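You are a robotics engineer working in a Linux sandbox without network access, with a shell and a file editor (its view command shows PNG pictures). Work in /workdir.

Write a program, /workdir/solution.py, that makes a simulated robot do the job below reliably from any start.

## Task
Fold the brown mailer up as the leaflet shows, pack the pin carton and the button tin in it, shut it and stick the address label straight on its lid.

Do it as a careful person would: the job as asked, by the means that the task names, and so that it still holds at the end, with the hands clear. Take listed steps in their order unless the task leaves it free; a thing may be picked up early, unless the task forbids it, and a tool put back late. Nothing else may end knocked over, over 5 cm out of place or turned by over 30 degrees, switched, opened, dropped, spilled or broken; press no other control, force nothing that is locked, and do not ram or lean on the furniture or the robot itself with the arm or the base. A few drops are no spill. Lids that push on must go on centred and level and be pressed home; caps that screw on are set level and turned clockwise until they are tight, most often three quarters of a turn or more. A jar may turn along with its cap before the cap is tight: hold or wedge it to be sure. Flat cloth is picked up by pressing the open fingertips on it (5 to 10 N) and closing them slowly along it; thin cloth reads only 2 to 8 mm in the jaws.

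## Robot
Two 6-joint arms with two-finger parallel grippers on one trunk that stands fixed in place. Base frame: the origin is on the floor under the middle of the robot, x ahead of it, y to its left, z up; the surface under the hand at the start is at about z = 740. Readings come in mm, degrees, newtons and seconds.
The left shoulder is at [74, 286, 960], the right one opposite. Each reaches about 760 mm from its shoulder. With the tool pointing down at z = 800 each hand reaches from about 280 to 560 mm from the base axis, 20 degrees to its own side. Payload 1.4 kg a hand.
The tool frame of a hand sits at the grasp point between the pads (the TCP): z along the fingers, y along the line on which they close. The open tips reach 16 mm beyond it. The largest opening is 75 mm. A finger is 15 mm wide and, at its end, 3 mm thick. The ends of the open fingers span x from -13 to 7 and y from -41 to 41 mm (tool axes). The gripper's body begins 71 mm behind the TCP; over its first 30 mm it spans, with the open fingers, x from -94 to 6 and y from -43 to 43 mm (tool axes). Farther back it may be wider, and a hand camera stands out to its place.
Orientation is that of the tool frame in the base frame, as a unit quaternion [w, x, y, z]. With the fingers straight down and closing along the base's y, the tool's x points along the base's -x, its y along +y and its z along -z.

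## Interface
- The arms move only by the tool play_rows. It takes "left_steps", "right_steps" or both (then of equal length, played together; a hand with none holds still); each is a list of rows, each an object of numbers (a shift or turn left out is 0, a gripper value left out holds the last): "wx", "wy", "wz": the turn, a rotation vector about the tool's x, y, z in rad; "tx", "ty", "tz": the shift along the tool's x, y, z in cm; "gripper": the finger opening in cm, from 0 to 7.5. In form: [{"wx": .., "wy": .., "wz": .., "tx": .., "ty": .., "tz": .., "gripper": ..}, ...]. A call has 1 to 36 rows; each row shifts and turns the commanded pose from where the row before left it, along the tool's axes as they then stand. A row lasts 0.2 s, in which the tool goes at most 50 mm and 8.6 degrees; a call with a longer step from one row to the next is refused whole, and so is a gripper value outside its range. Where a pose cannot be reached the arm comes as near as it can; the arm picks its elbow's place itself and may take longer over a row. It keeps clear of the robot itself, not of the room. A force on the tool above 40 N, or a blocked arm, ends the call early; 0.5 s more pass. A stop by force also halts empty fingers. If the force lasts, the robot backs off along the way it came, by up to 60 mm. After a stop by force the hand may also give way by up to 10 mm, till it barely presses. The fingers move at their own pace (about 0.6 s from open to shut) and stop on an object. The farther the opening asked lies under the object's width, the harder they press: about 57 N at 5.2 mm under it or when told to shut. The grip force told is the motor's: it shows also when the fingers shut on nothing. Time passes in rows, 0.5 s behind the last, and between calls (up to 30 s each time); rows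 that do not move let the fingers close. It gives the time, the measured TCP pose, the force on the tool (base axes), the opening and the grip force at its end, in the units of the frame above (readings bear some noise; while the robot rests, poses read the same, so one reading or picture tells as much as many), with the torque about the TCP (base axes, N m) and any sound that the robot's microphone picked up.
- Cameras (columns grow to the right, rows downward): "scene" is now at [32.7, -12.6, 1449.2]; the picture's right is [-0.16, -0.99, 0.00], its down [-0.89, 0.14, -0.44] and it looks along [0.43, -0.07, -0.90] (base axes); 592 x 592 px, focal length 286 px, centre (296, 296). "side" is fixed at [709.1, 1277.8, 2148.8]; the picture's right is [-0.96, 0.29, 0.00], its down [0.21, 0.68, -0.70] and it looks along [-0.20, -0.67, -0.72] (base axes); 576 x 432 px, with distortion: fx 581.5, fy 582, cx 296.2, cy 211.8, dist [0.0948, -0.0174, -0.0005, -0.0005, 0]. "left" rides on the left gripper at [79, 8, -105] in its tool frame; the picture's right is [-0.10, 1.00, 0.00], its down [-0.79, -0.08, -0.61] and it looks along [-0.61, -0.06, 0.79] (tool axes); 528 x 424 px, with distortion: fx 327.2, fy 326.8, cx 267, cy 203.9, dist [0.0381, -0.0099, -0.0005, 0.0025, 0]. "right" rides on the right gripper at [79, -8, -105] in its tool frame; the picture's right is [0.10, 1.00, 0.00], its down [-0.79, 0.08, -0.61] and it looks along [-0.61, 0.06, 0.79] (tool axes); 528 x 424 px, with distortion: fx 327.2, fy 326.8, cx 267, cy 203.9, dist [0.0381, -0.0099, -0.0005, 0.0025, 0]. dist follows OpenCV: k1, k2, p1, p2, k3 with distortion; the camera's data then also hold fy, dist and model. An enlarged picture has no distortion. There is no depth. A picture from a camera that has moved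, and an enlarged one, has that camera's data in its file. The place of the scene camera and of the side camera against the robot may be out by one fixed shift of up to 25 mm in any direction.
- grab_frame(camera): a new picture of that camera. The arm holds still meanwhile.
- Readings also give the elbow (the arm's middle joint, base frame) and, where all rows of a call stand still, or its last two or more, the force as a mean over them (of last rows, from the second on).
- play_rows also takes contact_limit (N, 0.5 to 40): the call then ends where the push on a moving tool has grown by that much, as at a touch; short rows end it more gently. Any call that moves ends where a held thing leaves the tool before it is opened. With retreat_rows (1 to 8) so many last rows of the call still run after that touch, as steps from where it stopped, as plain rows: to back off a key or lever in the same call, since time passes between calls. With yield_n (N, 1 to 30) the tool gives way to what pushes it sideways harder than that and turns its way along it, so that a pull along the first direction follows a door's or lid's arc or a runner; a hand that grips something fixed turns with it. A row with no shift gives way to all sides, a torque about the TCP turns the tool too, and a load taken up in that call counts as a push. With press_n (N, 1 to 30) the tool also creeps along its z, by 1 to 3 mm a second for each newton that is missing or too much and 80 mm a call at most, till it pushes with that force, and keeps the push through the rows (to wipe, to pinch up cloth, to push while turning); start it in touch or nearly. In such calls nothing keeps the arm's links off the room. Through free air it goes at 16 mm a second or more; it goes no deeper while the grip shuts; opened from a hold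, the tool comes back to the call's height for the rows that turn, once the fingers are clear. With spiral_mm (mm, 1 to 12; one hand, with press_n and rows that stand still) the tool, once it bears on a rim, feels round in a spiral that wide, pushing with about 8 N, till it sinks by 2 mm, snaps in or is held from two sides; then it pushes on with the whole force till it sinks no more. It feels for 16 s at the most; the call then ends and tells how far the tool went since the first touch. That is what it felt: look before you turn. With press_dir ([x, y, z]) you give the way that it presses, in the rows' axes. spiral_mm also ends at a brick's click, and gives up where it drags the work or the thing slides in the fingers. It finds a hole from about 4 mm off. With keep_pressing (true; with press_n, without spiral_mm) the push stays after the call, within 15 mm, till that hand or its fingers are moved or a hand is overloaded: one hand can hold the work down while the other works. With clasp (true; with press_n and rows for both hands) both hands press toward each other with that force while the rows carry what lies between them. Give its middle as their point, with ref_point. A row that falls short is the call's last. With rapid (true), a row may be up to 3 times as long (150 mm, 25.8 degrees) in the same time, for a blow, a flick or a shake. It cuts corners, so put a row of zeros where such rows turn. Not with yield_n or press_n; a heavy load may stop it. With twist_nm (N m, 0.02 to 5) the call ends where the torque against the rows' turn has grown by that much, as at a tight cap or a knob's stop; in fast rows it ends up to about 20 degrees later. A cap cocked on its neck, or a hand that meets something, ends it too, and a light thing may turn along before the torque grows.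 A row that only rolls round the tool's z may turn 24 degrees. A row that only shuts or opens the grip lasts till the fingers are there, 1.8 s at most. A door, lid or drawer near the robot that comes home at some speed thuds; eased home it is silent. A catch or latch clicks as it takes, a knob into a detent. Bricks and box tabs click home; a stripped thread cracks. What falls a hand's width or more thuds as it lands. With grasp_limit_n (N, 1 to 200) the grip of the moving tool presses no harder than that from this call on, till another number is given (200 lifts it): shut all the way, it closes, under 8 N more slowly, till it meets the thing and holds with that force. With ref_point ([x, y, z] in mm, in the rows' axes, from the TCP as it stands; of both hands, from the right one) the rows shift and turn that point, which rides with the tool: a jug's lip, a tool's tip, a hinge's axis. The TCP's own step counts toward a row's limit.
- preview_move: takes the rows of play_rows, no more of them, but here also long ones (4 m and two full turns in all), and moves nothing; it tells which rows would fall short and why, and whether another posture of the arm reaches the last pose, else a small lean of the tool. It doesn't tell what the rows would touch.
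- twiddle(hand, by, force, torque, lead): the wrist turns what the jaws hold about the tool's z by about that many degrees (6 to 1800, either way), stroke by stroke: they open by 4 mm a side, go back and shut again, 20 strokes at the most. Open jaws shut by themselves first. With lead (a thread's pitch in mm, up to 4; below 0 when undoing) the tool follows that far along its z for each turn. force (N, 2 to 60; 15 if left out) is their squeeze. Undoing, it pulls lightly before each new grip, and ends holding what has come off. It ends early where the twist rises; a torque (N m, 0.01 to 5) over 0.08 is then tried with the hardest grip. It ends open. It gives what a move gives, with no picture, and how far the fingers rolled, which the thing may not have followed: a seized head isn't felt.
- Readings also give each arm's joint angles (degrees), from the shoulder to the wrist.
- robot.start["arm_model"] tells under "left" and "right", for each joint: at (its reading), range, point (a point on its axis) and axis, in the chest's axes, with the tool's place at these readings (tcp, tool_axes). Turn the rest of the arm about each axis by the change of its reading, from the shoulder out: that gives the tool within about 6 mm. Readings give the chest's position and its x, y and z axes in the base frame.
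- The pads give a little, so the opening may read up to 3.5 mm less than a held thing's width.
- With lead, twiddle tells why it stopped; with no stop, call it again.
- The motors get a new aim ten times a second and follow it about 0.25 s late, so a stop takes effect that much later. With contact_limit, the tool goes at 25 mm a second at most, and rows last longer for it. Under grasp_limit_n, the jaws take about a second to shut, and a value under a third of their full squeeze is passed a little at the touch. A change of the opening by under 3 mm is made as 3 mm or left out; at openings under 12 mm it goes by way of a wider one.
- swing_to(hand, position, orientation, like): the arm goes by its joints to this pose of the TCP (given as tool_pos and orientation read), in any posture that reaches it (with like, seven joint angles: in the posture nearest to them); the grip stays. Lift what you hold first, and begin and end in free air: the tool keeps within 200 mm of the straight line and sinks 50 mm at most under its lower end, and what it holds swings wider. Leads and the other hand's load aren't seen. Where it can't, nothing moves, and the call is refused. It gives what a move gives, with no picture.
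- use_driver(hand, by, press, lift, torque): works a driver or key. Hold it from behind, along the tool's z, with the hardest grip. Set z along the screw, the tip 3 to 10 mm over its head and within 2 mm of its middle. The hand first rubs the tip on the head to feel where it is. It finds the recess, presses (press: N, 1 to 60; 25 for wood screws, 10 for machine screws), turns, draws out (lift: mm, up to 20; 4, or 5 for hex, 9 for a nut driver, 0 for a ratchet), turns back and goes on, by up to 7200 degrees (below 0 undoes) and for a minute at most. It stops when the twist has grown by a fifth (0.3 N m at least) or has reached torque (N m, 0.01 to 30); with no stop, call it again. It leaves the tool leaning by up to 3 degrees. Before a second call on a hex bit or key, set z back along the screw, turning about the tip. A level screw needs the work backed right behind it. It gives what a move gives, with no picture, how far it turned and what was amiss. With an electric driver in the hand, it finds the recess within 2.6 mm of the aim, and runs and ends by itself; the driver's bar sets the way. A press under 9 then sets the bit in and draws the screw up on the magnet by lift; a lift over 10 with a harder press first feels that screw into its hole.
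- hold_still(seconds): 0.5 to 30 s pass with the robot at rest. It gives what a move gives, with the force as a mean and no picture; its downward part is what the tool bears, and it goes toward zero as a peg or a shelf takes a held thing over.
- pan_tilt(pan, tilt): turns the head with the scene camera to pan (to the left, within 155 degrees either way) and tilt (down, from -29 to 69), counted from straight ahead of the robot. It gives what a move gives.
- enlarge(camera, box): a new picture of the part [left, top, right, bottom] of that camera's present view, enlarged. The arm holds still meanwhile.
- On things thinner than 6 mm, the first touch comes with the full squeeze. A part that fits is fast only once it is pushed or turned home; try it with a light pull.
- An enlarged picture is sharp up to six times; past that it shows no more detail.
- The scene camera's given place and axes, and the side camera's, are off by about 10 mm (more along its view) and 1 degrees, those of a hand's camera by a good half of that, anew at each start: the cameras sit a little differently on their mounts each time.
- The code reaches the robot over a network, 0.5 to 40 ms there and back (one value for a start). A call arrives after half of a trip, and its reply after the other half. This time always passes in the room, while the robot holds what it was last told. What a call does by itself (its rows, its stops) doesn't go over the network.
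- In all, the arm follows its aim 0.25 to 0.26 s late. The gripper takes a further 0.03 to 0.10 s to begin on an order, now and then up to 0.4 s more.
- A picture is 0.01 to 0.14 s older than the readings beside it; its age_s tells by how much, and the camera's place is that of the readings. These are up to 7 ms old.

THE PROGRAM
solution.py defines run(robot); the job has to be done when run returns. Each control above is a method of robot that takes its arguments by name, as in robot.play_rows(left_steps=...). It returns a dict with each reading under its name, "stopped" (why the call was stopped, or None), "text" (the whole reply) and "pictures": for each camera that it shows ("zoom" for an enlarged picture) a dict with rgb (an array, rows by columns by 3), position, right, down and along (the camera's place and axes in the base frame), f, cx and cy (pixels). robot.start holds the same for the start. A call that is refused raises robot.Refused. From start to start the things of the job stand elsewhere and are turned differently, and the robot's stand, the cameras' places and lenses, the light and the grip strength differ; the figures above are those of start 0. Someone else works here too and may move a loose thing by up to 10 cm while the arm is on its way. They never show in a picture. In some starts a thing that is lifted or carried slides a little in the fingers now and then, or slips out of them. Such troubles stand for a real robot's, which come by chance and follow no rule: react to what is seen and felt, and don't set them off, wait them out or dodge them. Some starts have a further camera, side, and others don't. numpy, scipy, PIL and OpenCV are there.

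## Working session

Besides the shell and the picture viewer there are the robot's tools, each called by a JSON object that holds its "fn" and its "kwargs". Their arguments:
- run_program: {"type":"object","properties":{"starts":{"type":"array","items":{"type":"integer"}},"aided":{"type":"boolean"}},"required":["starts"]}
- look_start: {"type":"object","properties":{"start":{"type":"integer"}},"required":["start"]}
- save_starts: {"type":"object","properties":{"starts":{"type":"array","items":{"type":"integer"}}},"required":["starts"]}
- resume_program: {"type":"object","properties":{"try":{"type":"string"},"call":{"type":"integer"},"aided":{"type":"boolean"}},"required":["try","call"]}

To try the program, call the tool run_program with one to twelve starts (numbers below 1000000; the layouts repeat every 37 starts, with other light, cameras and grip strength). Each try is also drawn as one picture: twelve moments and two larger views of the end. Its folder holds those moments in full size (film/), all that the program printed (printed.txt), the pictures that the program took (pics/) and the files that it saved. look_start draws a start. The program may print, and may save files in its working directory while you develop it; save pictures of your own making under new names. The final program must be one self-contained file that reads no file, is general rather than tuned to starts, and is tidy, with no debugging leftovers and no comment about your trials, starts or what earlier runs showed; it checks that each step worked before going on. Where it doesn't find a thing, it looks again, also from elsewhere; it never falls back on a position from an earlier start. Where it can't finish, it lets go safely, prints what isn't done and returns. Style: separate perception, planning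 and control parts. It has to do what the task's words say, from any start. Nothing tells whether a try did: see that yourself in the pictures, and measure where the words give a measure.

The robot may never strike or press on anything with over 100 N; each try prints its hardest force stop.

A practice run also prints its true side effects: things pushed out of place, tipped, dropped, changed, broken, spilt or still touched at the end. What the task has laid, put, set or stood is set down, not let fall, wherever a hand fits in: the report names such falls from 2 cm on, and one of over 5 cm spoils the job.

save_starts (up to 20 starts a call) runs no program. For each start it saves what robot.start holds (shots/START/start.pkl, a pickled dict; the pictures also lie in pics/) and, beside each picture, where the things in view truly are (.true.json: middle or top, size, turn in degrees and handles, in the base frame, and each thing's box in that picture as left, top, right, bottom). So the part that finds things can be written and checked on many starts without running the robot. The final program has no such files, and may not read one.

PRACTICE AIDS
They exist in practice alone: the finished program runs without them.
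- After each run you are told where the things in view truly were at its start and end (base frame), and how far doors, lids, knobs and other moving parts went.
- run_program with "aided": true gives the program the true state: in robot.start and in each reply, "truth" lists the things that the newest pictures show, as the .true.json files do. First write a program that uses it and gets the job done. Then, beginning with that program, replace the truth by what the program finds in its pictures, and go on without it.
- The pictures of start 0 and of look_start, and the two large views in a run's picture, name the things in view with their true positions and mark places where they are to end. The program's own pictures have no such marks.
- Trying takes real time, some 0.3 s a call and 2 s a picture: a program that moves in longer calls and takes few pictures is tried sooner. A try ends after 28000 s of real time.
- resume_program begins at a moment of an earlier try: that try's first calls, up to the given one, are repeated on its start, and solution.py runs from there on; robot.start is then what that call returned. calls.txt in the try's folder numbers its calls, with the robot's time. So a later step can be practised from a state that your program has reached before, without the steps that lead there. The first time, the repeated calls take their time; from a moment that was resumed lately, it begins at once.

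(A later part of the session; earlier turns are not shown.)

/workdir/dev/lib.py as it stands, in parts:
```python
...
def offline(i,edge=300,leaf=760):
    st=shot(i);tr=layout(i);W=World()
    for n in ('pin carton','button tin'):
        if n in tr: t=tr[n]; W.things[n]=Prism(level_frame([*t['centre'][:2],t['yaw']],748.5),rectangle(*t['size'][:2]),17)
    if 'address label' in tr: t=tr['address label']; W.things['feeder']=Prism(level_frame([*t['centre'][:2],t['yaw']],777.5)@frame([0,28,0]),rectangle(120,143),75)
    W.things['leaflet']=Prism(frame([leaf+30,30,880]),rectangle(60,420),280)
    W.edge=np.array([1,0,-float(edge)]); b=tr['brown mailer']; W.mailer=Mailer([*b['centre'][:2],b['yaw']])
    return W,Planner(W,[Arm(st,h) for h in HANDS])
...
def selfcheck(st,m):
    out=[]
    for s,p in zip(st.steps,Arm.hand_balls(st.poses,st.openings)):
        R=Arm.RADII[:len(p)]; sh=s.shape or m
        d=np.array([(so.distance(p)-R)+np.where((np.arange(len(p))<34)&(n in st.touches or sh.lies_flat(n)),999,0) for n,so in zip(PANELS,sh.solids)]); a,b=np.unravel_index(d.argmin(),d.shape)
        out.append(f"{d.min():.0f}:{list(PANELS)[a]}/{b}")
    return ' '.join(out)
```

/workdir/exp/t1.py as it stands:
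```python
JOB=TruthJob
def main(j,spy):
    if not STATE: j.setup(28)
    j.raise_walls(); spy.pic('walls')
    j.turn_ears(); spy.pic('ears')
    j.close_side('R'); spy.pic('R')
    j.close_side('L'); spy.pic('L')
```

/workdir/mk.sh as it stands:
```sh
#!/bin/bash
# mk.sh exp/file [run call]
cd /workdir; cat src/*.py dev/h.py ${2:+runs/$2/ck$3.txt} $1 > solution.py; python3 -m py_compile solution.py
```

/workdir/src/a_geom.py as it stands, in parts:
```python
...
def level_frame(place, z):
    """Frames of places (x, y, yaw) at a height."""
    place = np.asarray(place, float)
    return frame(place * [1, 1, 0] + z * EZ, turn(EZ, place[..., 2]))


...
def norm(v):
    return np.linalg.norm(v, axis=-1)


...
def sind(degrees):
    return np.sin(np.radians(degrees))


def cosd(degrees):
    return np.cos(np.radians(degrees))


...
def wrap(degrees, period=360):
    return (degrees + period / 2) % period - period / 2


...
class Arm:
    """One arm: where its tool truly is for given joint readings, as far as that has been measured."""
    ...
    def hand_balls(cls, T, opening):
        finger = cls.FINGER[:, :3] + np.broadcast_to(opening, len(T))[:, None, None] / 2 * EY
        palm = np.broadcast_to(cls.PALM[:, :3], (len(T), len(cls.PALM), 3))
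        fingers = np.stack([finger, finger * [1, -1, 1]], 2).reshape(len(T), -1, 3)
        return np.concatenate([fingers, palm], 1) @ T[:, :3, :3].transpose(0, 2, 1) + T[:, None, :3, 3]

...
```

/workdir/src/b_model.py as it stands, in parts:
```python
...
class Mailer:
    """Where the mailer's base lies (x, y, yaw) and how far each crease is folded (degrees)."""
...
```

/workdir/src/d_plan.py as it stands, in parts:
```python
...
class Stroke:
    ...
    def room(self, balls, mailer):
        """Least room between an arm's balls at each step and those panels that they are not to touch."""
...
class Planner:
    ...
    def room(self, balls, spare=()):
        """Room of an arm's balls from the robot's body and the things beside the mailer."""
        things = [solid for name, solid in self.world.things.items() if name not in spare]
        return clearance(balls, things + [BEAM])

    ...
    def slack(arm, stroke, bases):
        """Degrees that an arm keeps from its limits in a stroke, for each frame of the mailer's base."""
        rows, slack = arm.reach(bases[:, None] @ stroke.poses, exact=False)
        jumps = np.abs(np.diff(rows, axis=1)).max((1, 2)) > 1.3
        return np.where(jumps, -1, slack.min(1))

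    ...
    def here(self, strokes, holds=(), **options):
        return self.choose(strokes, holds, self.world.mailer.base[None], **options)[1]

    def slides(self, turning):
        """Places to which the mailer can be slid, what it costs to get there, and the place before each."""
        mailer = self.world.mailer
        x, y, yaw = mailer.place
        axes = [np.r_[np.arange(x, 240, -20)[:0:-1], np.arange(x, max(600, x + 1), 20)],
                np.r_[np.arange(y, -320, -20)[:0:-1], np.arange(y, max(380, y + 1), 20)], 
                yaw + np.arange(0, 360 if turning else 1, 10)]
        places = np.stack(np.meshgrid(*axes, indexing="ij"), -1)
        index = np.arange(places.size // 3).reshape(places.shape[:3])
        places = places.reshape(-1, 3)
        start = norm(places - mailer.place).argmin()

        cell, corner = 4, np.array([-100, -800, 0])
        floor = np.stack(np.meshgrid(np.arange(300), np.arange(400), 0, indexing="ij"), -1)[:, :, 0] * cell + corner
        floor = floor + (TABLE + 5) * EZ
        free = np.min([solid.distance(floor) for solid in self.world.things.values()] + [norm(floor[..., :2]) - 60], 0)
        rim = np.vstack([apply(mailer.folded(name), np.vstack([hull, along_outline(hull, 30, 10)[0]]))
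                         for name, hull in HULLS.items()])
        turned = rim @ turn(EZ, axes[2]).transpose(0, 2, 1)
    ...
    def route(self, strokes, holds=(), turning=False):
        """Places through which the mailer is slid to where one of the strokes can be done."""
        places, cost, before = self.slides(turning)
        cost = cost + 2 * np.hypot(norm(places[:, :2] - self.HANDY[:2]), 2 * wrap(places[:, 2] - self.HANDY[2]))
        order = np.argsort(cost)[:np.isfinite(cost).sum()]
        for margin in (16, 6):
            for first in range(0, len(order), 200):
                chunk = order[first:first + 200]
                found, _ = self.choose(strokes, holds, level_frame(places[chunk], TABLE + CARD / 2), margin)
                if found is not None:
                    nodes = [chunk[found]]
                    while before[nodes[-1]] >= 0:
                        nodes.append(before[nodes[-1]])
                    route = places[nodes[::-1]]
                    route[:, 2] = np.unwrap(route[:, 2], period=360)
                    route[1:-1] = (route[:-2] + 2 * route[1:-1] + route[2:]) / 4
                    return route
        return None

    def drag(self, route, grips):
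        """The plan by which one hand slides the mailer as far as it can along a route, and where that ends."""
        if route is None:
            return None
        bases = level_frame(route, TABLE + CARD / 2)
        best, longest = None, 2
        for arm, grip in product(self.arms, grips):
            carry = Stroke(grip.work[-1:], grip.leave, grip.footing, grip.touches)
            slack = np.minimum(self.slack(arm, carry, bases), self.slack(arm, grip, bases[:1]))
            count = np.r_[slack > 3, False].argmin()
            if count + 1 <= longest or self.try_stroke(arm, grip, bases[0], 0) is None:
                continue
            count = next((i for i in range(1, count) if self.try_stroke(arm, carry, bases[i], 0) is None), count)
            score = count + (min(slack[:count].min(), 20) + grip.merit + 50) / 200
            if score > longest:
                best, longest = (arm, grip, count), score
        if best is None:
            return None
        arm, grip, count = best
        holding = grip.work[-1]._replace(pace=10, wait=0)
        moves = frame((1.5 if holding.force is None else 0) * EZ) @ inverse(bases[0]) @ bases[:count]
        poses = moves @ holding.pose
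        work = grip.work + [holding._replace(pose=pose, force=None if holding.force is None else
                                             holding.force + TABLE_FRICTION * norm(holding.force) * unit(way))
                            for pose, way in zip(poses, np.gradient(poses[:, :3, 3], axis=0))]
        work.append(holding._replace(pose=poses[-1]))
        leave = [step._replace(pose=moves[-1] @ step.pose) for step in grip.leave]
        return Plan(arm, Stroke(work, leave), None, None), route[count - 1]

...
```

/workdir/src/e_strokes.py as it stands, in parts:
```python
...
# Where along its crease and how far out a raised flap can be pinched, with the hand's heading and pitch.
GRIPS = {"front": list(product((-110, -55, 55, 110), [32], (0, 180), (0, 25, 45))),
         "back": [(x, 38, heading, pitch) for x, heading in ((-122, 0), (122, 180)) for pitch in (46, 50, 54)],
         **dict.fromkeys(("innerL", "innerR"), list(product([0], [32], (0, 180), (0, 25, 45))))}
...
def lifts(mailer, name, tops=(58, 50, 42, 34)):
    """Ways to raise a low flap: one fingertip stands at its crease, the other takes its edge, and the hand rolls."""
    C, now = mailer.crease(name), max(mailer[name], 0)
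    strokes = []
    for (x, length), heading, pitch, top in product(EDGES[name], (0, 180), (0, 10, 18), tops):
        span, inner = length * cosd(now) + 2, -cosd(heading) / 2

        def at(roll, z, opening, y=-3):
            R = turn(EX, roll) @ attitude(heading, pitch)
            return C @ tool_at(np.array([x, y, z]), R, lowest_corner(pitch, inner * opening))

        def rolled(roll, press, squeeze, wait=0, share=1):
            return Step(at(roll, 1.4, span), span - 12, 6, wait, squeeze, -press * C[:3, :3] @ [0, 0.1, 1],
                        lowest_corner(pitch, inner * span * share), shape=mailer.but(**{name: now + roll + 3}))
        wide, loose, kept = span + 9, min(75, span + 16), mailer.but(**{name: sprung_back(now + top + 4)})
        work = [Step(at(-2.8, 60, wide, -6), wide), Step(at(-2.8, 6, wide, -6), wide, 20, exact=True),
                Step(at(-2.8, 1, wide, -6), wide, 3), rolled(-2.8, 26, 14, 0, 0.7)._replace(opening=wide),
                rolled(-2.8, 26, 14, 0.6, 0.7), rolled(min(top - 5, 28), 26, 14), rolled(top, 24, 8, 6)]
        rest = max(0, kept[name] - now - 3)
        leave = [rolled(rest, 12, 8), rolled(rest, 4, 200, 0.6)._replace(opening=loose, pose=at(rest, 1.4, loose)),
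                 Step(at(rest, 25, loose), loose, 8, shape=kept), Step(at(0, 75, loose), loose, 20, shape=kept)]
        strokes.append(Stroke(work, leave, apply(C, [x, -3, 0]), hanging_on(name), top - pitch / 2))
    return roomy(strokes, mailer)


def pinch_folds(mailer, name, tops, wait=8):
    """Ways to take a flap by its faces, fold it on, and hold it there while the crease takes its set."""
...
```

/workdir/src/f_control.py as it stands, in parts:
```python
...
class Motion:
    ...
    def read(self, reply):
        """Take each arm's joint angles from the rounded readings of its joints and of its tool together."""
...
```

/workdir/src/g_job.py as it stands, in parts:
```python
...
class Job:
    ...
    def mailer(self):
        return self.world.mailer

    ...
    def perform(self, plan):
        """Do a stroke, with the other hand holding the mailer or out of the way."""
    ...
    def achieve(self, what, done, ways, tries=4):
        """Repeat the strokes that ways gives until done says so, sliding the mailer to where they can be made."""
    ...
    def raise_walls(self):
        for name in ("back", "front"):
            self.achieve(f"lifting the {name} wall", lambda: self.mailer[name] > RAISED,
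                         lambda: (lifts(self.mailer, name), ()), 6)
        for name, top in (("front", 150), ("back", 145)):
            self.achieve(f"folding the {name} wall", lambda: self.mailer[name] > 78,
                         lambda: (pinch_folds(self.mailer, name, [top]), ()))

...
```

View /workdir/runs/042_start28/film.png

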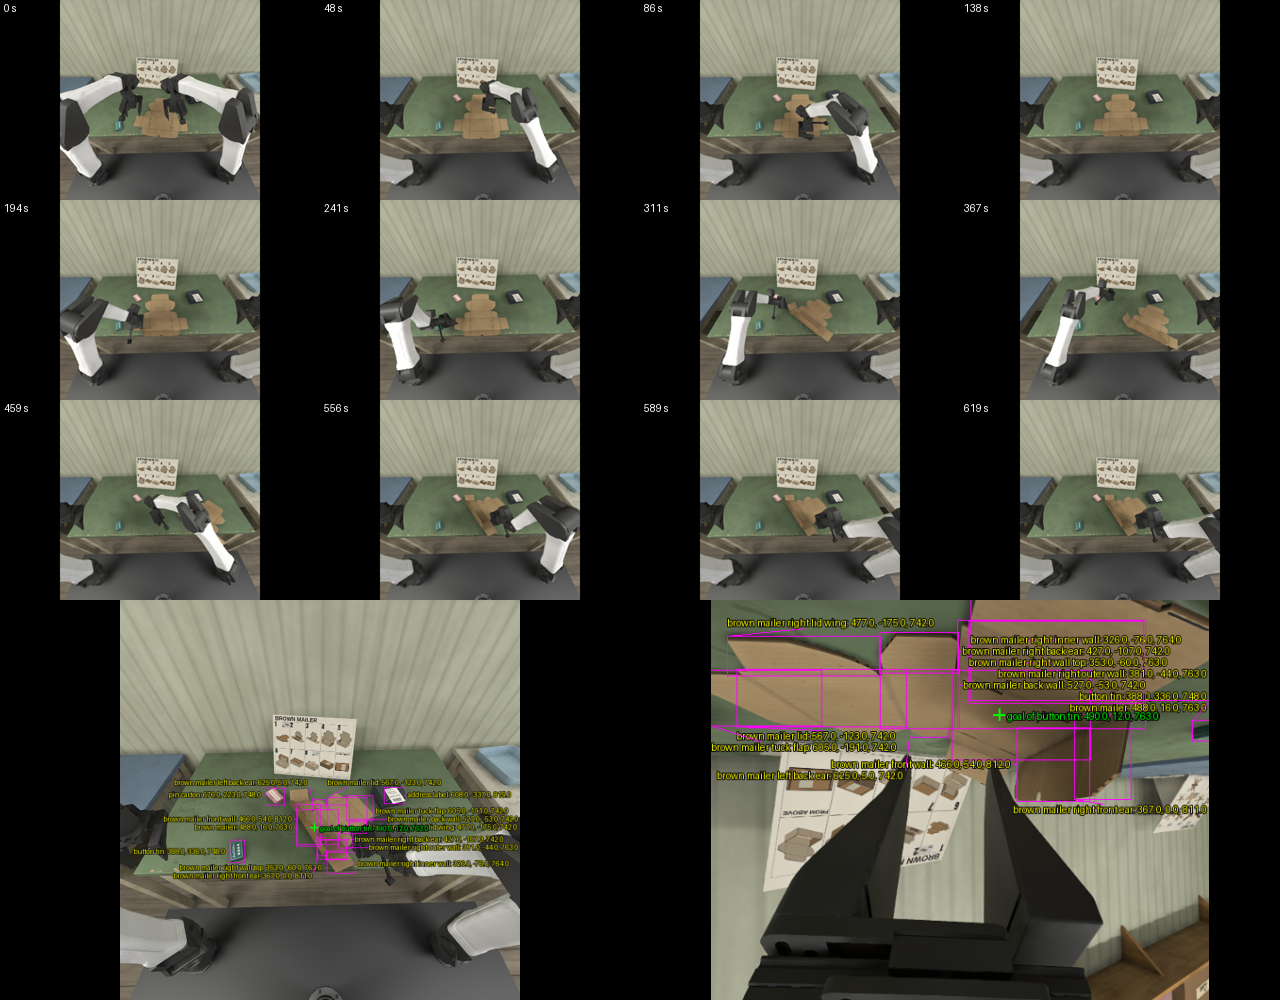

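```bash
cd /workdir && cat >> dev/lib.py <<'E'
def reachmap(P,S,arm=1,rs=range(300,640,40),step=15):
    a=P.arms[arm]; print('yaw-bearing ',' '.join(f'{y:4d}' for y in range(-180,180,step)))
    for r in rs:
        b=-30*a.side; pl=np.array([[a.shoulder[0]+r*cosd(b),a.shoulder[1]+r*sind(b),y+b] for y in range(-180,180,step)])
        sl=np.max([P.slack(a,st,level_frame(pl,741.4)) for st in S],0); print(f'{r:11d} ',' '.join(f'{s:4.0f}' if s>2.5 else '   .' for s in sl))
E
cat > /tmp/b.py <<'E'
exec(open('/workdir/dev/lib.py').read())
W,P=offline(28,320)
m=W.mailer=Mailer([395,-4,-90],front=82,back=36)
reachmap(P,pinch_folds(m,'back',[145]))
m=W.mailer=Mailer([395,-4,-90],front=82,back=55)
reachmap(P,pinch_folds(m,'back',[145]))
m=W.mailer=Mailer([395,-4,-90],front=24,back=38)
S=pinch_folds(m,'front',[150]); print(len(S)); reachmap(P,S)
E
python3 /tmp/b.py
```

```text
yaw-bearing  -180 -165 -150 -135 -120 -105  -90  -75  -60  -45  -30  -15    0   15   30   45   60   75   90  105  120  135  150  165
        300     .    .    .    .    .    .    .    .    .    .    .    .    .    .    .    .    .    .    .    .    .    .    .    .
        340     .    .    .    .    .    .    .    .    .    .    .    .    .    .    .    .    .    .    .    .    .    .    .    .
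        380     .    .    .    .    .    .    .    .    .    .    .    .    .    .    .    .    .    .    .    .    .    .    .    .
        420     9    .    .    .    .    .    .    .    .    .    .    .    9    3    .    .    .    .    .    .    .    .    .    3
        460    15    .    .    .    .    .    .    .    .    .    .    .   16   10    .    .    .    .    .    .    .    .    .   10
        500    23    8    .    .    .    .    .    .    .    .    .    7   23   18    .    .    .    .    .    .    .    .    .   18
        540    24   16    .    .    .    .    .    .    .    .    .   16   24   24    .    .    .    .    .    .    .    .    .   25
        580    25   22    .    .    .    .    .    .    .    .    .   23   26   26   10    .    .    .    .    .    .    .    9   26
        620    29   21    .    .    .    .    .    .    .    .    .   21   29   27    8    .    .    .    .    .    .    .    8   27
yaw-bearing  -180 -165 -150 -135 -120 -105  -90  -75  -60  -45  -30  -15    0   15   30   45   60   75   90  105  120  135  150  165
        300     .    .    .    .    .    .    .    .    .    .    .    .    .    .    .    .    .    .    .    .    .    .    .    .
        340     .    .    .    .    .    .    .    .    .    .    .    .    .    .    .    .    .    .    .    .    .    .    .    .
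        380     .    .    .    .    .    .    .    .    .    .    .    .    .    .    .    .    .    .    .    .    .    .    .    .
        420     9    .    .    .    .    .    .    .    .    .    .    .    9    3    .    .    .    .    .    .    .    .    .    3
        460    15    .    .    .    .    .    .    .    .    .    .    .   16    9    .    .    .    .    .    .    .    .    .    9
        500    23    8    .    .    .    .    .    .    .    .    .    7   23   15    .    .    .    .    .    .    .    .    .   15
        540    31   16   10    .    .    .    .    .    .    .   10   16   31   23   11    .    .    .    .    .    .    .   11   22
        580    39   24   10    .    .    .    .    .    .    .   10   23   39   26   20    .    .    .    .    .    .    .   20   26
        620    41   31    .    .    .    .    .    .    .    .    .   31   41   28   20    .    .    .    .    .    .    .   20   29
2
yaw-bearing  -180 -165 -150 -135 -120 -105  -90  -75  -60  -45  -30  -15    0   15   30   45   60   75   90  105  120  135  150  165
        300     .    .    .    .    .    .    .    .    .    .    .    .    .    .    .    .    .    .    .    .    .    .    .    .
        340     .    .    .    .    .    .    .    .    .    .    .    .    .    .    .    .    .    .    .    .    .    .    .    .
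        380     3    .    .    .    .    .    .    .    .    .    .    .    4    .    .    .    .    .    .    .    .    .    .    .
        420    10    7    .    .    .    .    .    .    .    .    .    7   10    .    .    .    .    .    .    .    .    .    .    .
        460    18   14    .    .    .    .    .    .    .    .    .   14   17    .    .    .    .    .    .    .    .    .    .    .
        500    22   20    .    .    .    .    .    .    .    .    .   20   21    6    .    .    .    .    .    .    .    .    .    5
        540    22   21    .    .    .    .    .    .    .    .    .   21   22   14    .    .    .    .    .    .    .    .    .   13
        580    24   22    8    .    .    .    .    .    .    .    7   22   23   12    .    .    .    .    .    .    .    .    .   11
        620    25   23    .    .    .    .    .    .    .    .    .   23   25    .    .    .    .    .    .    .    .    .    .    .
```

```bash
cd /workdir && python3 - <<'E'
s=open('src/d_plan.py').read()
a=s.index("        x, y, yaw = mailer.place\n        axes"); b=s.index("        places = np.stack(np.meshgrid(*axes")
s=s[:a]+'''        axes = [np.arange(250, 620, 20), np.arange(-320, 380, 20), np.arange(0, 360, 10.0) if turning else mailer.place[2:]]
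'''+s[b:]
s=s.replace("start = norm(places - mailer.place).argmin()","start = (norm((places - mailer.place)[:, :2]) + abs(wrap(places[:, 2] - mailer.place[2]))).argmin()")
s=s.replace("for margin in (16, 6):","for margin in (12, 5):")
s=s.replace("route = places[nodes[::-1]]","route = np.vstack([self.world.mailer.place, places[nodes[-2::-1] or nodes]])")
s=s.replace("best, longest = None, 2\n","best, longest = None, min(3, len(route))\n")
open('src/d_plan.py','w').write(s)
s=open('src/e_strokes.py').read()
s=s.replace('''GRIPS = {"front": list(product((-110, -55, 55, 110), [32], (0, 180), (0, 25, 45))),
         "back": [(x, 38, heading, pitch) for x, heading in ((-122, 0), (122, 180)) for pitch in (46, 50, 54)],''','''EAR_GRIPS = [(x, 38, heading, pitch) for x, heading in ((-122, 0), (122, 180)) for pitch in (46, 50, 54)]
GRIPS = {"front": list(product((-55, 0, 55), [32], (0, 180), (0, 25, 45))) + EAR_GRIPS, "back": EAR_GRIPS,''')
open('src/e_strokes.py','w').write(s)
s=open('src/g_job.py').read()
s=s.replace('''        for name, top in (("front", 150), ("back", 145)):''','''        self.achieve("raising the lid", lambda: self.mailer["back"] > 33,
                     lambda: (lifts(self.mailer, "back", [76 - self.mailer["back"]]) + pinch_folds(self.mailer, "back", [80]), ()))
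        for name, top in (("front", 150), ("back", 145)):''').replace("self.mailer[name] > 78","self.mailer[name] > 74")
open('src/g_job.py','w').write(s)
E
./mk.sh exp/t1.py 042_start28 80; grep -n "" runs/042_start28/calls.txt | sed -n '38,44p;78,82p' | cut -c1-100
```

```text
38:38 128.0 s play_rows
39:39 130.7 s play_rows
40:40 130.7 s grab_frame
41:41 138.4 s play_rows
42:42 141.6 s play_rows
43:43 143.7 s play_rows
44:44 144.6 s play_rows
78:78 253.8 s play_rows
79:79 256.2 s play_rows
80:80 256.2 s grab_frame
81:81 260.7 s play_rows
82:82 265.9 s play_rows
```

{"fn": "resume_program", "kwargs": {"try": "042_start28", "call": 80, "aided": true}}

```text
start 28: the program ran to its end; ended at 418 s after 49 calls; force stops 0; side effects: none; picture: runs/043_start28/film.png
truly, at the start (base frame, mm): brown mailer middle [403.0, -1.0, 741.0], turned -98.0 degrees; pin carton middle [676.0, 223.0, 748.0], turned -140.0 degrees; brown mailer inside top [406.0, -2.0, 743.0], turned -98.0 degrees; button tin middle [388.0, 336.0, 748.0], turned 18.0 degrees; address label middle [608.0, -337.0, 815.0], turned -78.0 degrees; brown mailer right front ear middle [307.0, -103.0, 741.0], turned to -0.0 degrees (shut 90.0, open 0.0); brown mailer left front ear middle [337.0, 122.0, 741.0], turned to -0.0 degrees (shut 90.0, open 0.0); brown mailer right outer wall middle [386.0, -123.0, 741.0], turned to -0.0 degrees (shut 90.0, open 0.0); brown mailer left wall top middle [423.0, 152.0, 741.0], turned to 0.0 degrees (shut 90.0, open 0.0); brown mailer left inner wall middle [427.0, 184.0, 741.0], turned to 0.0 degrees (shut 90.0, open 0.0); brown mailer left outer wall middle [419.0, 120.0, 741.0], turned to -0.0 degrees (shut 90.0, open 0.0);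 brown mailer right wall top middle [382.0, -155.0, 741.0], turned to 0.0 degrees (shut 90.0, open 0.0); brown mailer front wall middle [321.0, 10.0, 741.0], turned to -0.0 degrees (shut 90.0, open 0.0); brown mailer right inner wall middle [378.0, -186.0, 741.0], turned to 0.0 degrees (shut 90.0, open 0.0); brown mailer right back ear middle [468.0, -125.0, 741.0], turned to 0.0 degrees (shut 90.0, open 0.0); brown mailer left back ear middle [498.0, 101.0, 741.0], turned to 0.0 degrees (shut 90.0, open 0.0)
truly, at the end (base frame, mm): brown mailer middle [418.0, -50.0, 742.0], turned -128.0 degrees; pin carton middle [676.0, 223.0, 748.0], turned -140.0 degrees; brown mailer inside top [422.0, -53.0, 743.0], turned -128.0 degrees; button tin middle [388.0, 336.0, 748.0], turned 18.0 degrees; address label middle [608.0, -337.0, 815.0], turned -78.0 degrees; brown mailer right back ear middle [412.0, -189.0, 752.0], turned to 1.3 degrees (shut 90.0, open 0.0); brown mailer right lid wing middle [481.0, -228.0, 780.0], turned to 0.9 degrees (shut 90.0, open 0.0); brown mailer right outer wall middle [344.0, -147.0, 742.0], turned to -0.0 degrees (shut 90.0, open 0.0); brown mailer back wall middle [483.0, -100.0, 752.0], turned to 20.8 degrees (shut 90.0, open 0.0); brown mailer right wall top middle [324.0, -173.0, 742.0], turned to 0.3 degrees (shut 90.0, open 0.0); brown mailer lid middle [544.0, -146.0, 779.0], turned to -1.5 degrees (shut 90.0, open 0.0); brown mailer right inner wall middle [305.0, -198.0, 742.0], turned to 0.0 degrees (shut 90.0, open 0.0); brown mailer tuck flap middle [602.0, -191.0, 805.0], turned to 0.0 degrees (shut 90.0, open 0.0); brown mailer right front ear middle [287.0, -92.0, 753.0], turned to 0.3 degrees (shut 90.0, open 0.0);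 brown mailer front wall middle [355.0, -1.0, 753.0], turned to 24.7 degrees (shut 90.0, open 0.0); brown mailer left lid wing middle [607.0, -65.0, 780.0], turned to -0.0 degrees (shut 90.0, open 0.0)
truly, parts that move: brown mailer right front ear turns from 90 (shut) to 0 (open) degrees: -0 at the start, -0 to 0.4 on the way, 0.3 at the end; brown mailer left front ear turns from 90 (shut) to 0 (open) degrees: -0 at the start, -0.1 to -0 on the way, -0.1 at the end; brown mailer right outer wall turns from 90 (shut) to 0 (open) degrees: -0 at the start, -0 to 0.7 on the way, -0 at the end; brown mailer left wall top turns from 90 (shut) to 0 (open) degrees: 0 at the start, -4.2 to 10.5 on the way, 0.8 at the end; brown mailer left inner wall turns from 90 (shut) to 0 (open) degrees: 0 at the start, -0.6 to 77.3 on the way, 41.5 at the end; brown mailer left outer wall turns from 90 (shut) to 0 (open) degrees: -0 at the start, -2.1 to 2.5 on the way, 0.3 at the end; brown mailer right wall top turns from 90 (shut) to 0 (open) degrees: 0 at the start, 0 to 0.3 on the way, 0.3 at the end; brown mailer front wall turns from 90 (shut) to 0 (open) degrees: -0 at the start, -0 to 24.7 on the way, 24.7 at the end
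  do right z=[ 0. -0. -1.] at=[102.  80.  74.] n=11  cpu=1
#93 t=301 [ 420.  -50. -132.] front=24 back=23 lid=-2 iL=42
  do right z=[ 0. -0. -1.] at=[102.  80.  74.] n=11  cpu=1
#105 t=340 [ 420.  -51. -131.] front=25 back=22 lid=-2 iL=42
  do right z=[ 0. -0. -1.] at=[102.  80.  74.] n=11  cpu=1
#117 t=379 [ 419.  -50. -129.] front=25 back=23 lid=-2 iL=42
  do right z=[ 0. -0. -1.] at=[102.  80.  74.] n=11  cpu=1
#129 t=418 [ 418.  -50. -128.] front=25 back=21 iL=42
rouble(what + " did not work")
<run_path>.Trouble: raising the lid did not work

real 183 cpu 2
```

```bash
cd /workdir && python3 - <<'E'
s=open('src/e_strokes.py').read()
s=s.replace('''        span, inner = length * cosd(now) + 2, -cosd(heading) / 2
''','''        span, inner = length * cosd(now) + 2, -cosd(heading) / 2
        if name == "back" and x * inner > 0:
            x += np.sign(x) * 0.6 * now  # a finger widens upward, and must not meet the lid
''')
open('src/e_strokes.py','w').write(s)
s=open('src/g_job.py').read()
s=s.replace('''lifts(self.mailer, "back", [76 - self.mailer["back"]]) + pinch_folds(self.mailer, "back", [80])''','''pinch_folds(self.mailer, "back", [80])''')
open('src/g_job.py','w').write(s)
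E
./mk.sh exp/t1.py 042_start28 80
```

```text
(no output)
```

{"fn": "resume_program", "kwargs": {"try": "042_start28", "call": 80, "aided": true}}

```text
start 28: the program ran to its end; ended at 360 s after 36 calls; force stops 0; side effects: none; picture: runs/044_start28/film.png
truly, at the start (base frame, mm): brown mailer middle [403.0, -1.0, 741.0], turned -98.0 degrees; pin carton middle [676.0, 223.0, 748.0], turned -140.0 degrees; brown mailer inside top [406.0, -2.0, 743.0], turned -98.0 degrees; button tin middle [388.0, 336.0, 748.0], turned 18.0 degrees; address label middle [608.0, -337.0, 815.0], turned -78.0 degrees; brown mailer right front ear middle [307.0, -103.0, 741.0], turned to -0.0 degrees (shut 90.0, open 0.0); brown mailer left front ear middle [337.0, 122.0, 741.0], turned to -0.0 degrees (shut 90.0, open 0.0); brown mailer right outer wall middle [386.0, -123.0, 741.0], turned to -0.0 degrees (shut 90.0, open 0.0); brown mailer left wall top middle [423.0, 152.0, 741.0], turned to 0.0 degrees (shut 90.0, open 0.0); brown mailer left inner wall middle [427.0, 184.0, 741.0], turned to 0.0 degrees (shut 90.0, open 0.0); brown mailer left outer wall middle [419.0, 120.0, 741.0], turned to -0.0 degrees (shut 90.0, open 0.0); brown mailer right wall top middle [382.0, -155.0, 741.0], turned to 0.0 degrees (shut 90.0, open 0.0); brown mailer front wall middle [321.0, 10.0, 741.0], turned to -0.0 degrees (shut 90.0, open 0.0); brown mailer right inner wall middle [378.0, -186.0, 741.0], turned to 0.0 degrees (shut 90.0, open 0.0); brown mailer right back ear middle [468.0, -125.0, 741.0], turned to 0.0 degrees (shut 90.0, open 0.0); brown mailer left back ear middle [498.0, 101.0, 741.0], turned to 0.0 degrees (shut 90.0, open 0.0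)
truly, at the end (base frame, mm): brown mailer middle [426.0, -37.0, 763.0], turned -134.0 degrees; pin carton middle [676.0, 223.0, 748.0], turned -140.0 degrees; brown mailer inside top [429.0, -40.0, 763.0], turned -134.0 degrees; button tin middle [388.0, 336.0, 748.0], turned 18.0 degrees; address label middle [608.0, -337.0, 815.0], turned -78.0 degrees; brown mailer right back ear middle [404.0, -172.0, 742.0], turned to -0.5 degrees (shut 90.0, open 0.0); brown mailer right lid wing middle [471.0, -222.0, 742.0], turned to 1.2 degrees (shut 90.0, open 0.0); brown mailer right inner wall middle [297.0, -172.0, 764.0], turned to -0.0 degrees (shut 90.0, open 0.0); brown mailer right wall top middle [319.0, -149.0, 764.0], turned to 0.0 degrees (shut 90.0, open 0.0); brown mailer right outer wall middle [342.0, -125.0, 763.0], turned to 0.1 degrees (shut 90.0, open 0.0); brown mailer right front ear middle [299.0, -72.0, 805.0], turned to 0.3 degrees (shut 90.0, open 0.0); brown mailer lid middle [542.0, -147.0, 742.0], turned to -0.1 degrees (shut 90.0, open 0.0); brown mailer back wall middle [483.0, -91.0, 742.0], turned to 23.4 degrees (shut 90.0, open 0.0); brown mailer tuck flap middle [598.0, -201.0, 742.0], turned to 0.0 degrees (shut 90.0, open 0.0); brown mailer front wall middle [377.0, 11.0, 806.0], turned to 24.5 degrees (shut 90.0, open 0.0); label feeder middle [648.0, -329.0, 777.0], turned -78.0 degrees
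truly, parts that move: brown mailer right front ear turns from 90 (shut) to 0 (open) degrees: -0 at the start, -0 to 0.3 on the way, 0.3 at the end; brown mailer left front ear turns from 90 (shut) to 0 (open) degrees: -0 at the start, -0.1 to -0 on the way, -0.1 at the end; brown mailer right outer wall turns from 90 (shut) to 0 (open) degrees: -0 at the start, -0 to 0.1 on the way, 0.1 at the end; brown mailer left wall top turns from 90 (shut) to 0 (open) degrees: 0 at the start, 0 to 0.8 on the way, 0.8 at the end; brown mailer left inner wall turns from 90 (shut) to 0 (open) degrees: 0 at the start, 0 to 41.5 on the way, 41.5 at the end; brown mailer left outer wall turns from 90 (shut) to 0 (open) degrees: -0 at the start, -0 to 0.3 on the way, 0.3 at the end; brown mailer right wall top turns from 90 (shut) to 0 (open) degrees: 0 at the start, 0 to 0 on the way, 0 at the end; brown mailer front wall turns from 90 (shut) to 0 (open) degrees: -0 at the start, -0 to 24.5 on the way, 24.5 at the end
  do right z=[-0.8 -0.5 -0.4] at=[188. 132.  51.] n=17  cpu=1
#90 t=287 [ 424.  -42. -134.] front=24 back=23 iL=42
  do right z=[-0.8 -0.5 -0.4] at=[188. 132.  51.] n=17  cpu=1
#99 t=312 [ 425.  -41. -134.] front=24 back=23 iL=42
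  do right z=[-0.8 -0.5 -0.4] at=[188. 132.  51.] n=17  cpu=1
#108 t=337 [ 425.  -40. -134.] front=24 back=23 iL=42
  do right z=[-0.8 -0.5 -0.4] at=[188. 132.  51.] n=17  cpu=1
#116 t=360 [ 426.  -37. -134.] front=24 back=23 iL=42
rouble(what + " did not work")
<run_path>.Trouble: raising the lid did not work

real 62 cpu 1
```

```bash
cd /workdir && cat > exp/t6.py <<'E'
JOB=TruthJob
VERBOSE=True; PICS=('side',)
def main(j,spy):
    print(spy.tr['brown mailer'])
    j.perform(j.planner.here(pinch_folds(j.mailer,'back',[80])))
E
./mk.sh exp/t6.py 042_start28 80
```

```text
(no output)
```

{"fn": "resume_program", "kwargs": {"try": "042_start28", "call": 80, "aided": true}}

```text
start 28: the program ran to its end; ended at 304 s after 39 calls; force stops 0; side effects: none; picture: runs/045_start28/film.png
truly, at the start (base frame, mm): brown mailer middle [403.0, -1.0, 741.0], turned -98.0 degrees; pin carton middle [676.0, 223.0, 748.0], turned -140.0 degrees; brown mailer inside top [406.0, -2.0, 743.0], turned -98.0 degrees; button tin middle [388.0, 336.0, 748.0], turned 18.0 degrees; address label middle [608.0, -337.0, 815.0], turned -78.0 degrees; brown mailer right front ear middle [307.0, -103.0, 741.0], turned to -0.0 degrees (shut 90.0, open 0.0); brown mailer left front ear middle [337.0, 122.0, 741.0], turned to -0.0 degrees (shut 90.0, open 0.0); brown mailer right outer wall middle [386.0, -123.0, 741.0], turned to -0.0 degrees (shut 90.0, open 0.0); brown mailer left wall top middle [423.0, 152.0, 741.0], turned to 0.0 degrees (shut 90.0, open 0.0); brown mailer left inner wall middle [427.0, 184.0, 741.0], turned to 0.0 degrees (shut 90.0, open 0.0); brown mailer left outer wall middle [419.0, 120.0, 741.0], turned to -0.0 degrees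 (shut 90.0, open 0.0); brown mailer right wall top middle [382.0, -155.0, 741.0], turned to 0.0 degrees (shut 90.0, open 0.0); brown mailer front wall middle [321.0, 10.0, 741.0], turned to -0.0 degrees (shut 90.0, open 0.0); brown mailer right inner wall middle [378.0, -186.0, 741.0], turned to 0.0 degrees (shut 90.0, open 0.0); brown mailer right back ear middle [468.0, -125.0, 741.0], turned to 0.0 degrees (shut 90.0, open 0.0); brown mailer left back ear middle [498.0, 101.0, 741.0], turned to 0.0 degrees (shut 90.0, open 0.0)
truly, at the end (base frame, mm): brown mailer middle [423.0, -42.0, 763.0], turned -133.0 degrees; pin carton middle [676.0, 223.0, 748.0], turned -140.0 degrees; brown mailer inside top [426.0, -45.0, 763.0], turned -133.0 degrees; button tin middle [388.0, 336.0, 748.0], turned 18.0 degrees; address label middle [608.0, -337.0, 815.0], turned -78.0 degrees; brown mailer right back ear middle [401.0, -178.0, 742.0], turned to -0.5 degrees (shut 90.0, open 0.0); brown mailer right lid wing middle [469.0, -227.0, 742.0], turned to 1.3 degrees (shut 90.0, open 0.0); brown mailer right inner wall middle [295.0, -178.0, 764.0], turned to -0.0 degrees (shut 90.0, open 0.0); brown mailer right wall top middle [317.0, -155.0, 763.0], turned to 0.0 degrees (shut 90.0, open 0.0); brown mailer right outer wall middle [339.0, -131.0, 763.0], turned to 0.1 degrees (shut 90.0, open 0.0); brown mailer lid middle [539.0, -152.0, 742.0], turned to -0.2 degrees (shut 90.0, open 0.0); brown mailer back wall middle [480.0, -96.0, 742.0], turned to 23.4 degrees (shut 90.0, open 0.0); brown mailer right front ear middle [295.0, -78.0, 805.0], turned to 0.3 degrees (shut 90.0, open 0.0); brown mailer tuck flap middle [596.0, -205.0, 742.0], turned to 0.0 degrees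 (shut 90.0, open 0.0); brown mailer front wall middle [373.0, 5.0, 806.0], turned to 24.5 degrees (shut 90.0, open 0.0); label feeder middle [648.0, -329.0, 777.0], turned -78.0 degrees
truly, parts that move: brown mailer right front ear turns from 90 (shut) to 0 (open) degrees: -0 at the start, -0 to 0.3 on the way, 0.3 at the end; brown mailer left front ear turns from 90 (shut) to 0 (open) degrees: -0 at the start, -0.1 to -0 on the way, -0.1 at the end; brown mailer right outer wall turns from 90 (shut) to 0 (open) degrees: -0 at the start, -0 to 0.1 on the way, 0.1 at the end; brown mailer left wall top turns from 90 (shut) to 0 (open) degrees: 0 at the start, 0 to 0.8 on the way, 0.8 at the end; brown mailer left inner wall turns from 90 (shut) to 0 (open) degrees: 0 at the start, 0 to 41.5 on the way, 41.5 at the end; brown mailer left outer wall turns from 90 (shut) to 0 (open) degrees: -0 at the start, -0 to 0.3 on the way, 0.3 at the end; brown mailer right wall top turns from 90 (shut) to 0 (open) degrees: 0 at the start, 0 to 0 on the way, 0 at the end; brown mailer front wall turns from 90 (shut) to 0 (open) degrees: -0 at the start, -0 to 24.5 on the way, 24.5 at the end
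{'name': 'brown mailer', 'centre': [422.0, -50.0, 763.0], 'size': [186.0, 108.0, 3.0], 'yaw': -134.0, 'tilt': 23, 'foot_top_z': [741.0, 786.0]}
  do right z=[-0.8 -0.5 -0.4] at=[188. 132.  51.] n=17  cpu=1
    86 r tip=[130.  89.  20.] e=[ 0.  0. -1.] F=[-0. -1. -2.] w=32/0 B=[-6. -5.],1,23 
    89 r tip=[130.  89.  20.] e=[-0.  0. -0.] F=[-1.  3. -4.] w=0/40 B=[-6. -5.],1,23 
    91 r tip=[130.  86.  25.] e=[ 0. -1.  2.] F=[ 0. -0. -2.] w=0/40 B=[-6. -5.],1,23 
    93 r tip=[130.  83.  27.] e=[ 0. -1.  0.] F=[ 0.  4. -3.] w=0/40 B=[-6. -5.],1,23 
    95 r tip=[130.  81.  31.] e=[0. 0. 1.] F=[ 0.  4. -4.] w=0/40 B=[-6. -5.],1,23 
    97 r tip=[130.  77.  33.] e=[-0. -0.  1.] F=[ 0.  4. -4.] w=0/40 B=[-6. -5.],1,23 
    99 r tip=[129.  73.  35.] e=[-0. -1.  1.] F=[-1.  4. -2.] w=0/40 B=[-6. -5.],1,23 
    101 r tip=[130.  70.  37.] e=[-0. -1.  2.] F=[-2.  3. -2.] w=0/40 B=[-6. -5.],1,23 
    103 r tip=[130.  66.  38.] e=[ 1. -1.  1.] F=[-1.  3. -2.] w=0/40 B=[-6. -5.],1,23 
    106 r tip=[130.  63.  40.] e=[ 0. -0.  2.] F=[ 0.  1. -2.] w=0/40 B=[-6. -5.],1,23 
    108 r tip=[129.  70.  38.] e=[-0.  1.  2.] F=[ 2. -3.  2.] w=0/40 B=[-6. -5.],1,23 
    110 r tip=[130.  75.  35.] e=[-0.  0.  2.] F=[ 1. -4.  2.] w=0/40 B=[-6. -5.],1,23 
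    112 r tip=[129.  80.  32.] e=[-0.  0.  2.] F=[ 1. -4.  2.] w=0/39 B=[-6. -5.],1,23 
    114 r tip=[129.  85.  28.] e=[-1.  1.  2.] F=[-0. -2.  3.] w=0/40 B=[-6. -5.],1,23 
    116 r tip=[129.  85.  28.] e=[-1.  0.  3.] F=[-0. -1.  0.] w=36/0 B=[-6. -5.],1,23 
    118 r tip=[183. 118.  59.] e=[-1.  2.  3.] F=[-1. -3.  2.] w=36/0 B=[-6. -5.],1,23 
real 35 cpu 1
```

View /workdir/runs/045_start28/m.png

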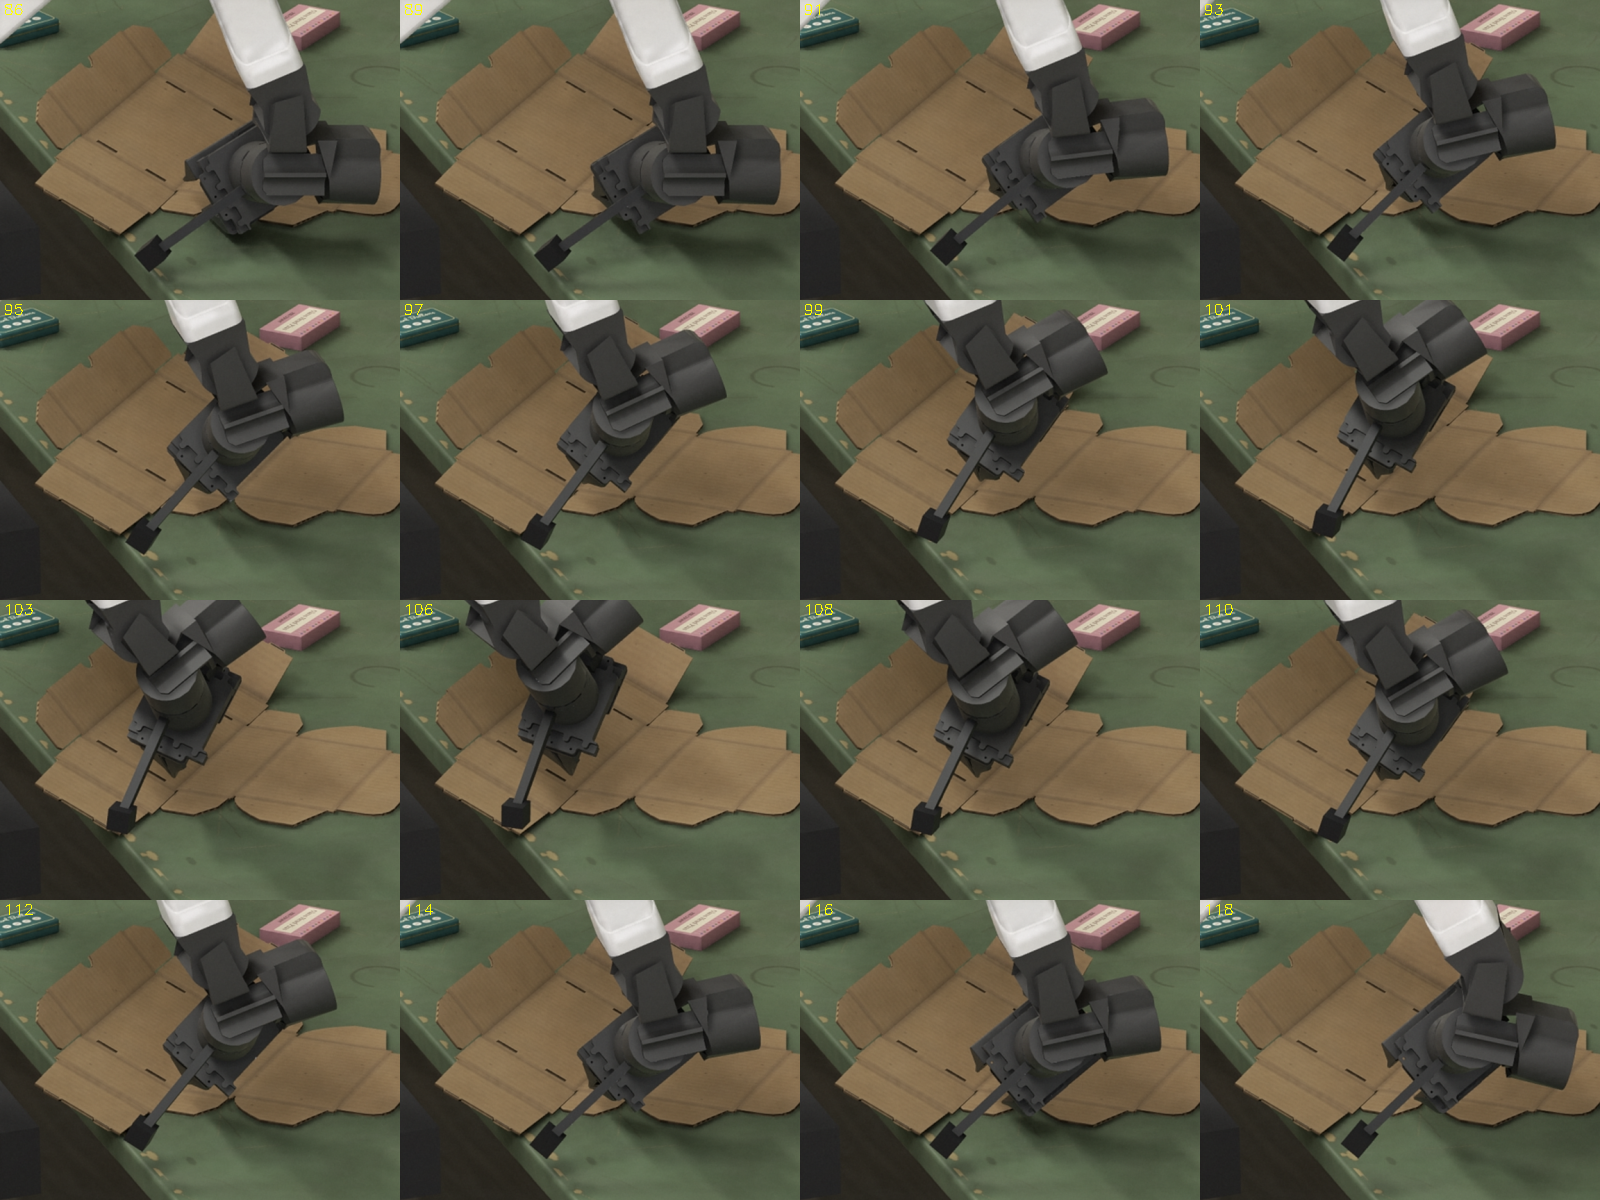

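```bash
cd /workdir && cat > /tmp/b.py <<'E'
exec(open('/workdir/dev/lib.py').read())
W,P=offline(28,320)
m=W.mailer=Mailer([395,-4,-90],front=24,back=80)
ro=roomy; roomy=lambda s,m:s
for top in (135,142,148):
 for x,r,p in ((122,38,50),(122,38,54),(126,36,54),(122,38,58),(126,36,58),(122,40,62)):
  GRIPS['front']=[(x,r,180,p)]
  st=pinch_folds(m,'front',[top])[0]; b=Arm.hand_balls(st.poses,st.openings)
  print(top,x,r,p,round(st.room(b,m)),round((b[:,34:,2]-Arm.RADII[34:b.shape[1]]).min()),selfcheck(st,m).split()[9:11])
roomy=ro
m=W.mailer=Mailer([395,-4,-90],front=40)
reachmap(P,lifts(m,'back',[66]))
E
python3 /tmp/b.py
```

```text
135 122 38 50 4 5 ['7:wingL/36', '4:wingL/35']
135 122 38 54 12 0 ['15:wingL/36', '12:wingL/36']
135 126 36 54 15 -1 ['19:wingL/36', '15:wingL/36']
135 122 38 58 20 -6 ['23:wingL/36', '20:wingL/36']
135 126 36 58 23 -7 ['27:wingL/36', '23:wingL/36']
135 122 40 62 28 -11 ['31:wingL/36', '28:wingL/36']
142 122 38 50 1 5 ['1:wingL/36', '1:wingL/35']
142 122 38 54 10 0 ['10:wingL/36', '10:wingL/35']
142 126 36 54 14 -1 ['14:wingL/36', '14:wingL/35']
142 122 38 58 15 -6 ['19:wingL/36', '15:back_earL/28']
142 126 36 58 16 -7 ['23:wingL/36', '16:back_earL/28']
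142 122 40 62 17 -11 ['27:wingL/36', '17:back_earL/28']
148 122 38 50 0 5 ['3:wingL/36', '-0:back_earL/28']
148 122 38 54 2 -1 ['11:wingL/36', '2:back_earL/28']
148 126 36 54 3 -2 ['15:wingL/36', '3:back_earL/28']
148 122 38 58 4 -7 ['19:wingL/36', '4:back_earL/28']
148 126 36 58 5 -7 ['23:wingL/36', '5:back_earL/28']
148 122 40 62 7 -11 ['27:wingL/36', '7:back_earL/28']
yaw-bearing  -180 -165 -150 -135 -120 -105  -90  -75  -60  -45  -30  -15    0   15   30   45   60   75   90  105  120  135  150  165
        300    32   25   32   34   27   23    .   22   27   34   32   25   31   21   12    3    .    .    .    .    .    4   12   22
        340    30   26   34   34   29   22    .   22   29   33   34   26   29   23   11    .    .    .    .    .    .    .   11   24
        380    28   27   28   22   22   16    .   16   22   22   27   27   27   28    5    .    .    .    .    .    .    .    6   28
        420    27   28   33   27    .    .    .    .    .   26   31   27   26   26    .    .    .    .    .    .    .    .    .   27
        460    23   29   37   22    .    .    .    .    .   21   37   29   23   23    .    .    .    .    .    .    .    .    .   23
        500    22   30   31   21    .    .    .    .    .   20   30   30   22   17    .    .    .    .    .    .    .    .    .   17
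        540    22   31   24    .    .    .    .    .    .    .   24   30   22    8    .    .    .    .    .    .    .    .    .    9
        580    22   25    .    .    .    .    .    .    .    .    .   25   21    .    .    .    .    .    .    .    .    .    .    .
        620    21    .    .    .    .    .    .    .    .    .    .    .   21    .    .    .    .    .    .    .    .    .    .    .
```

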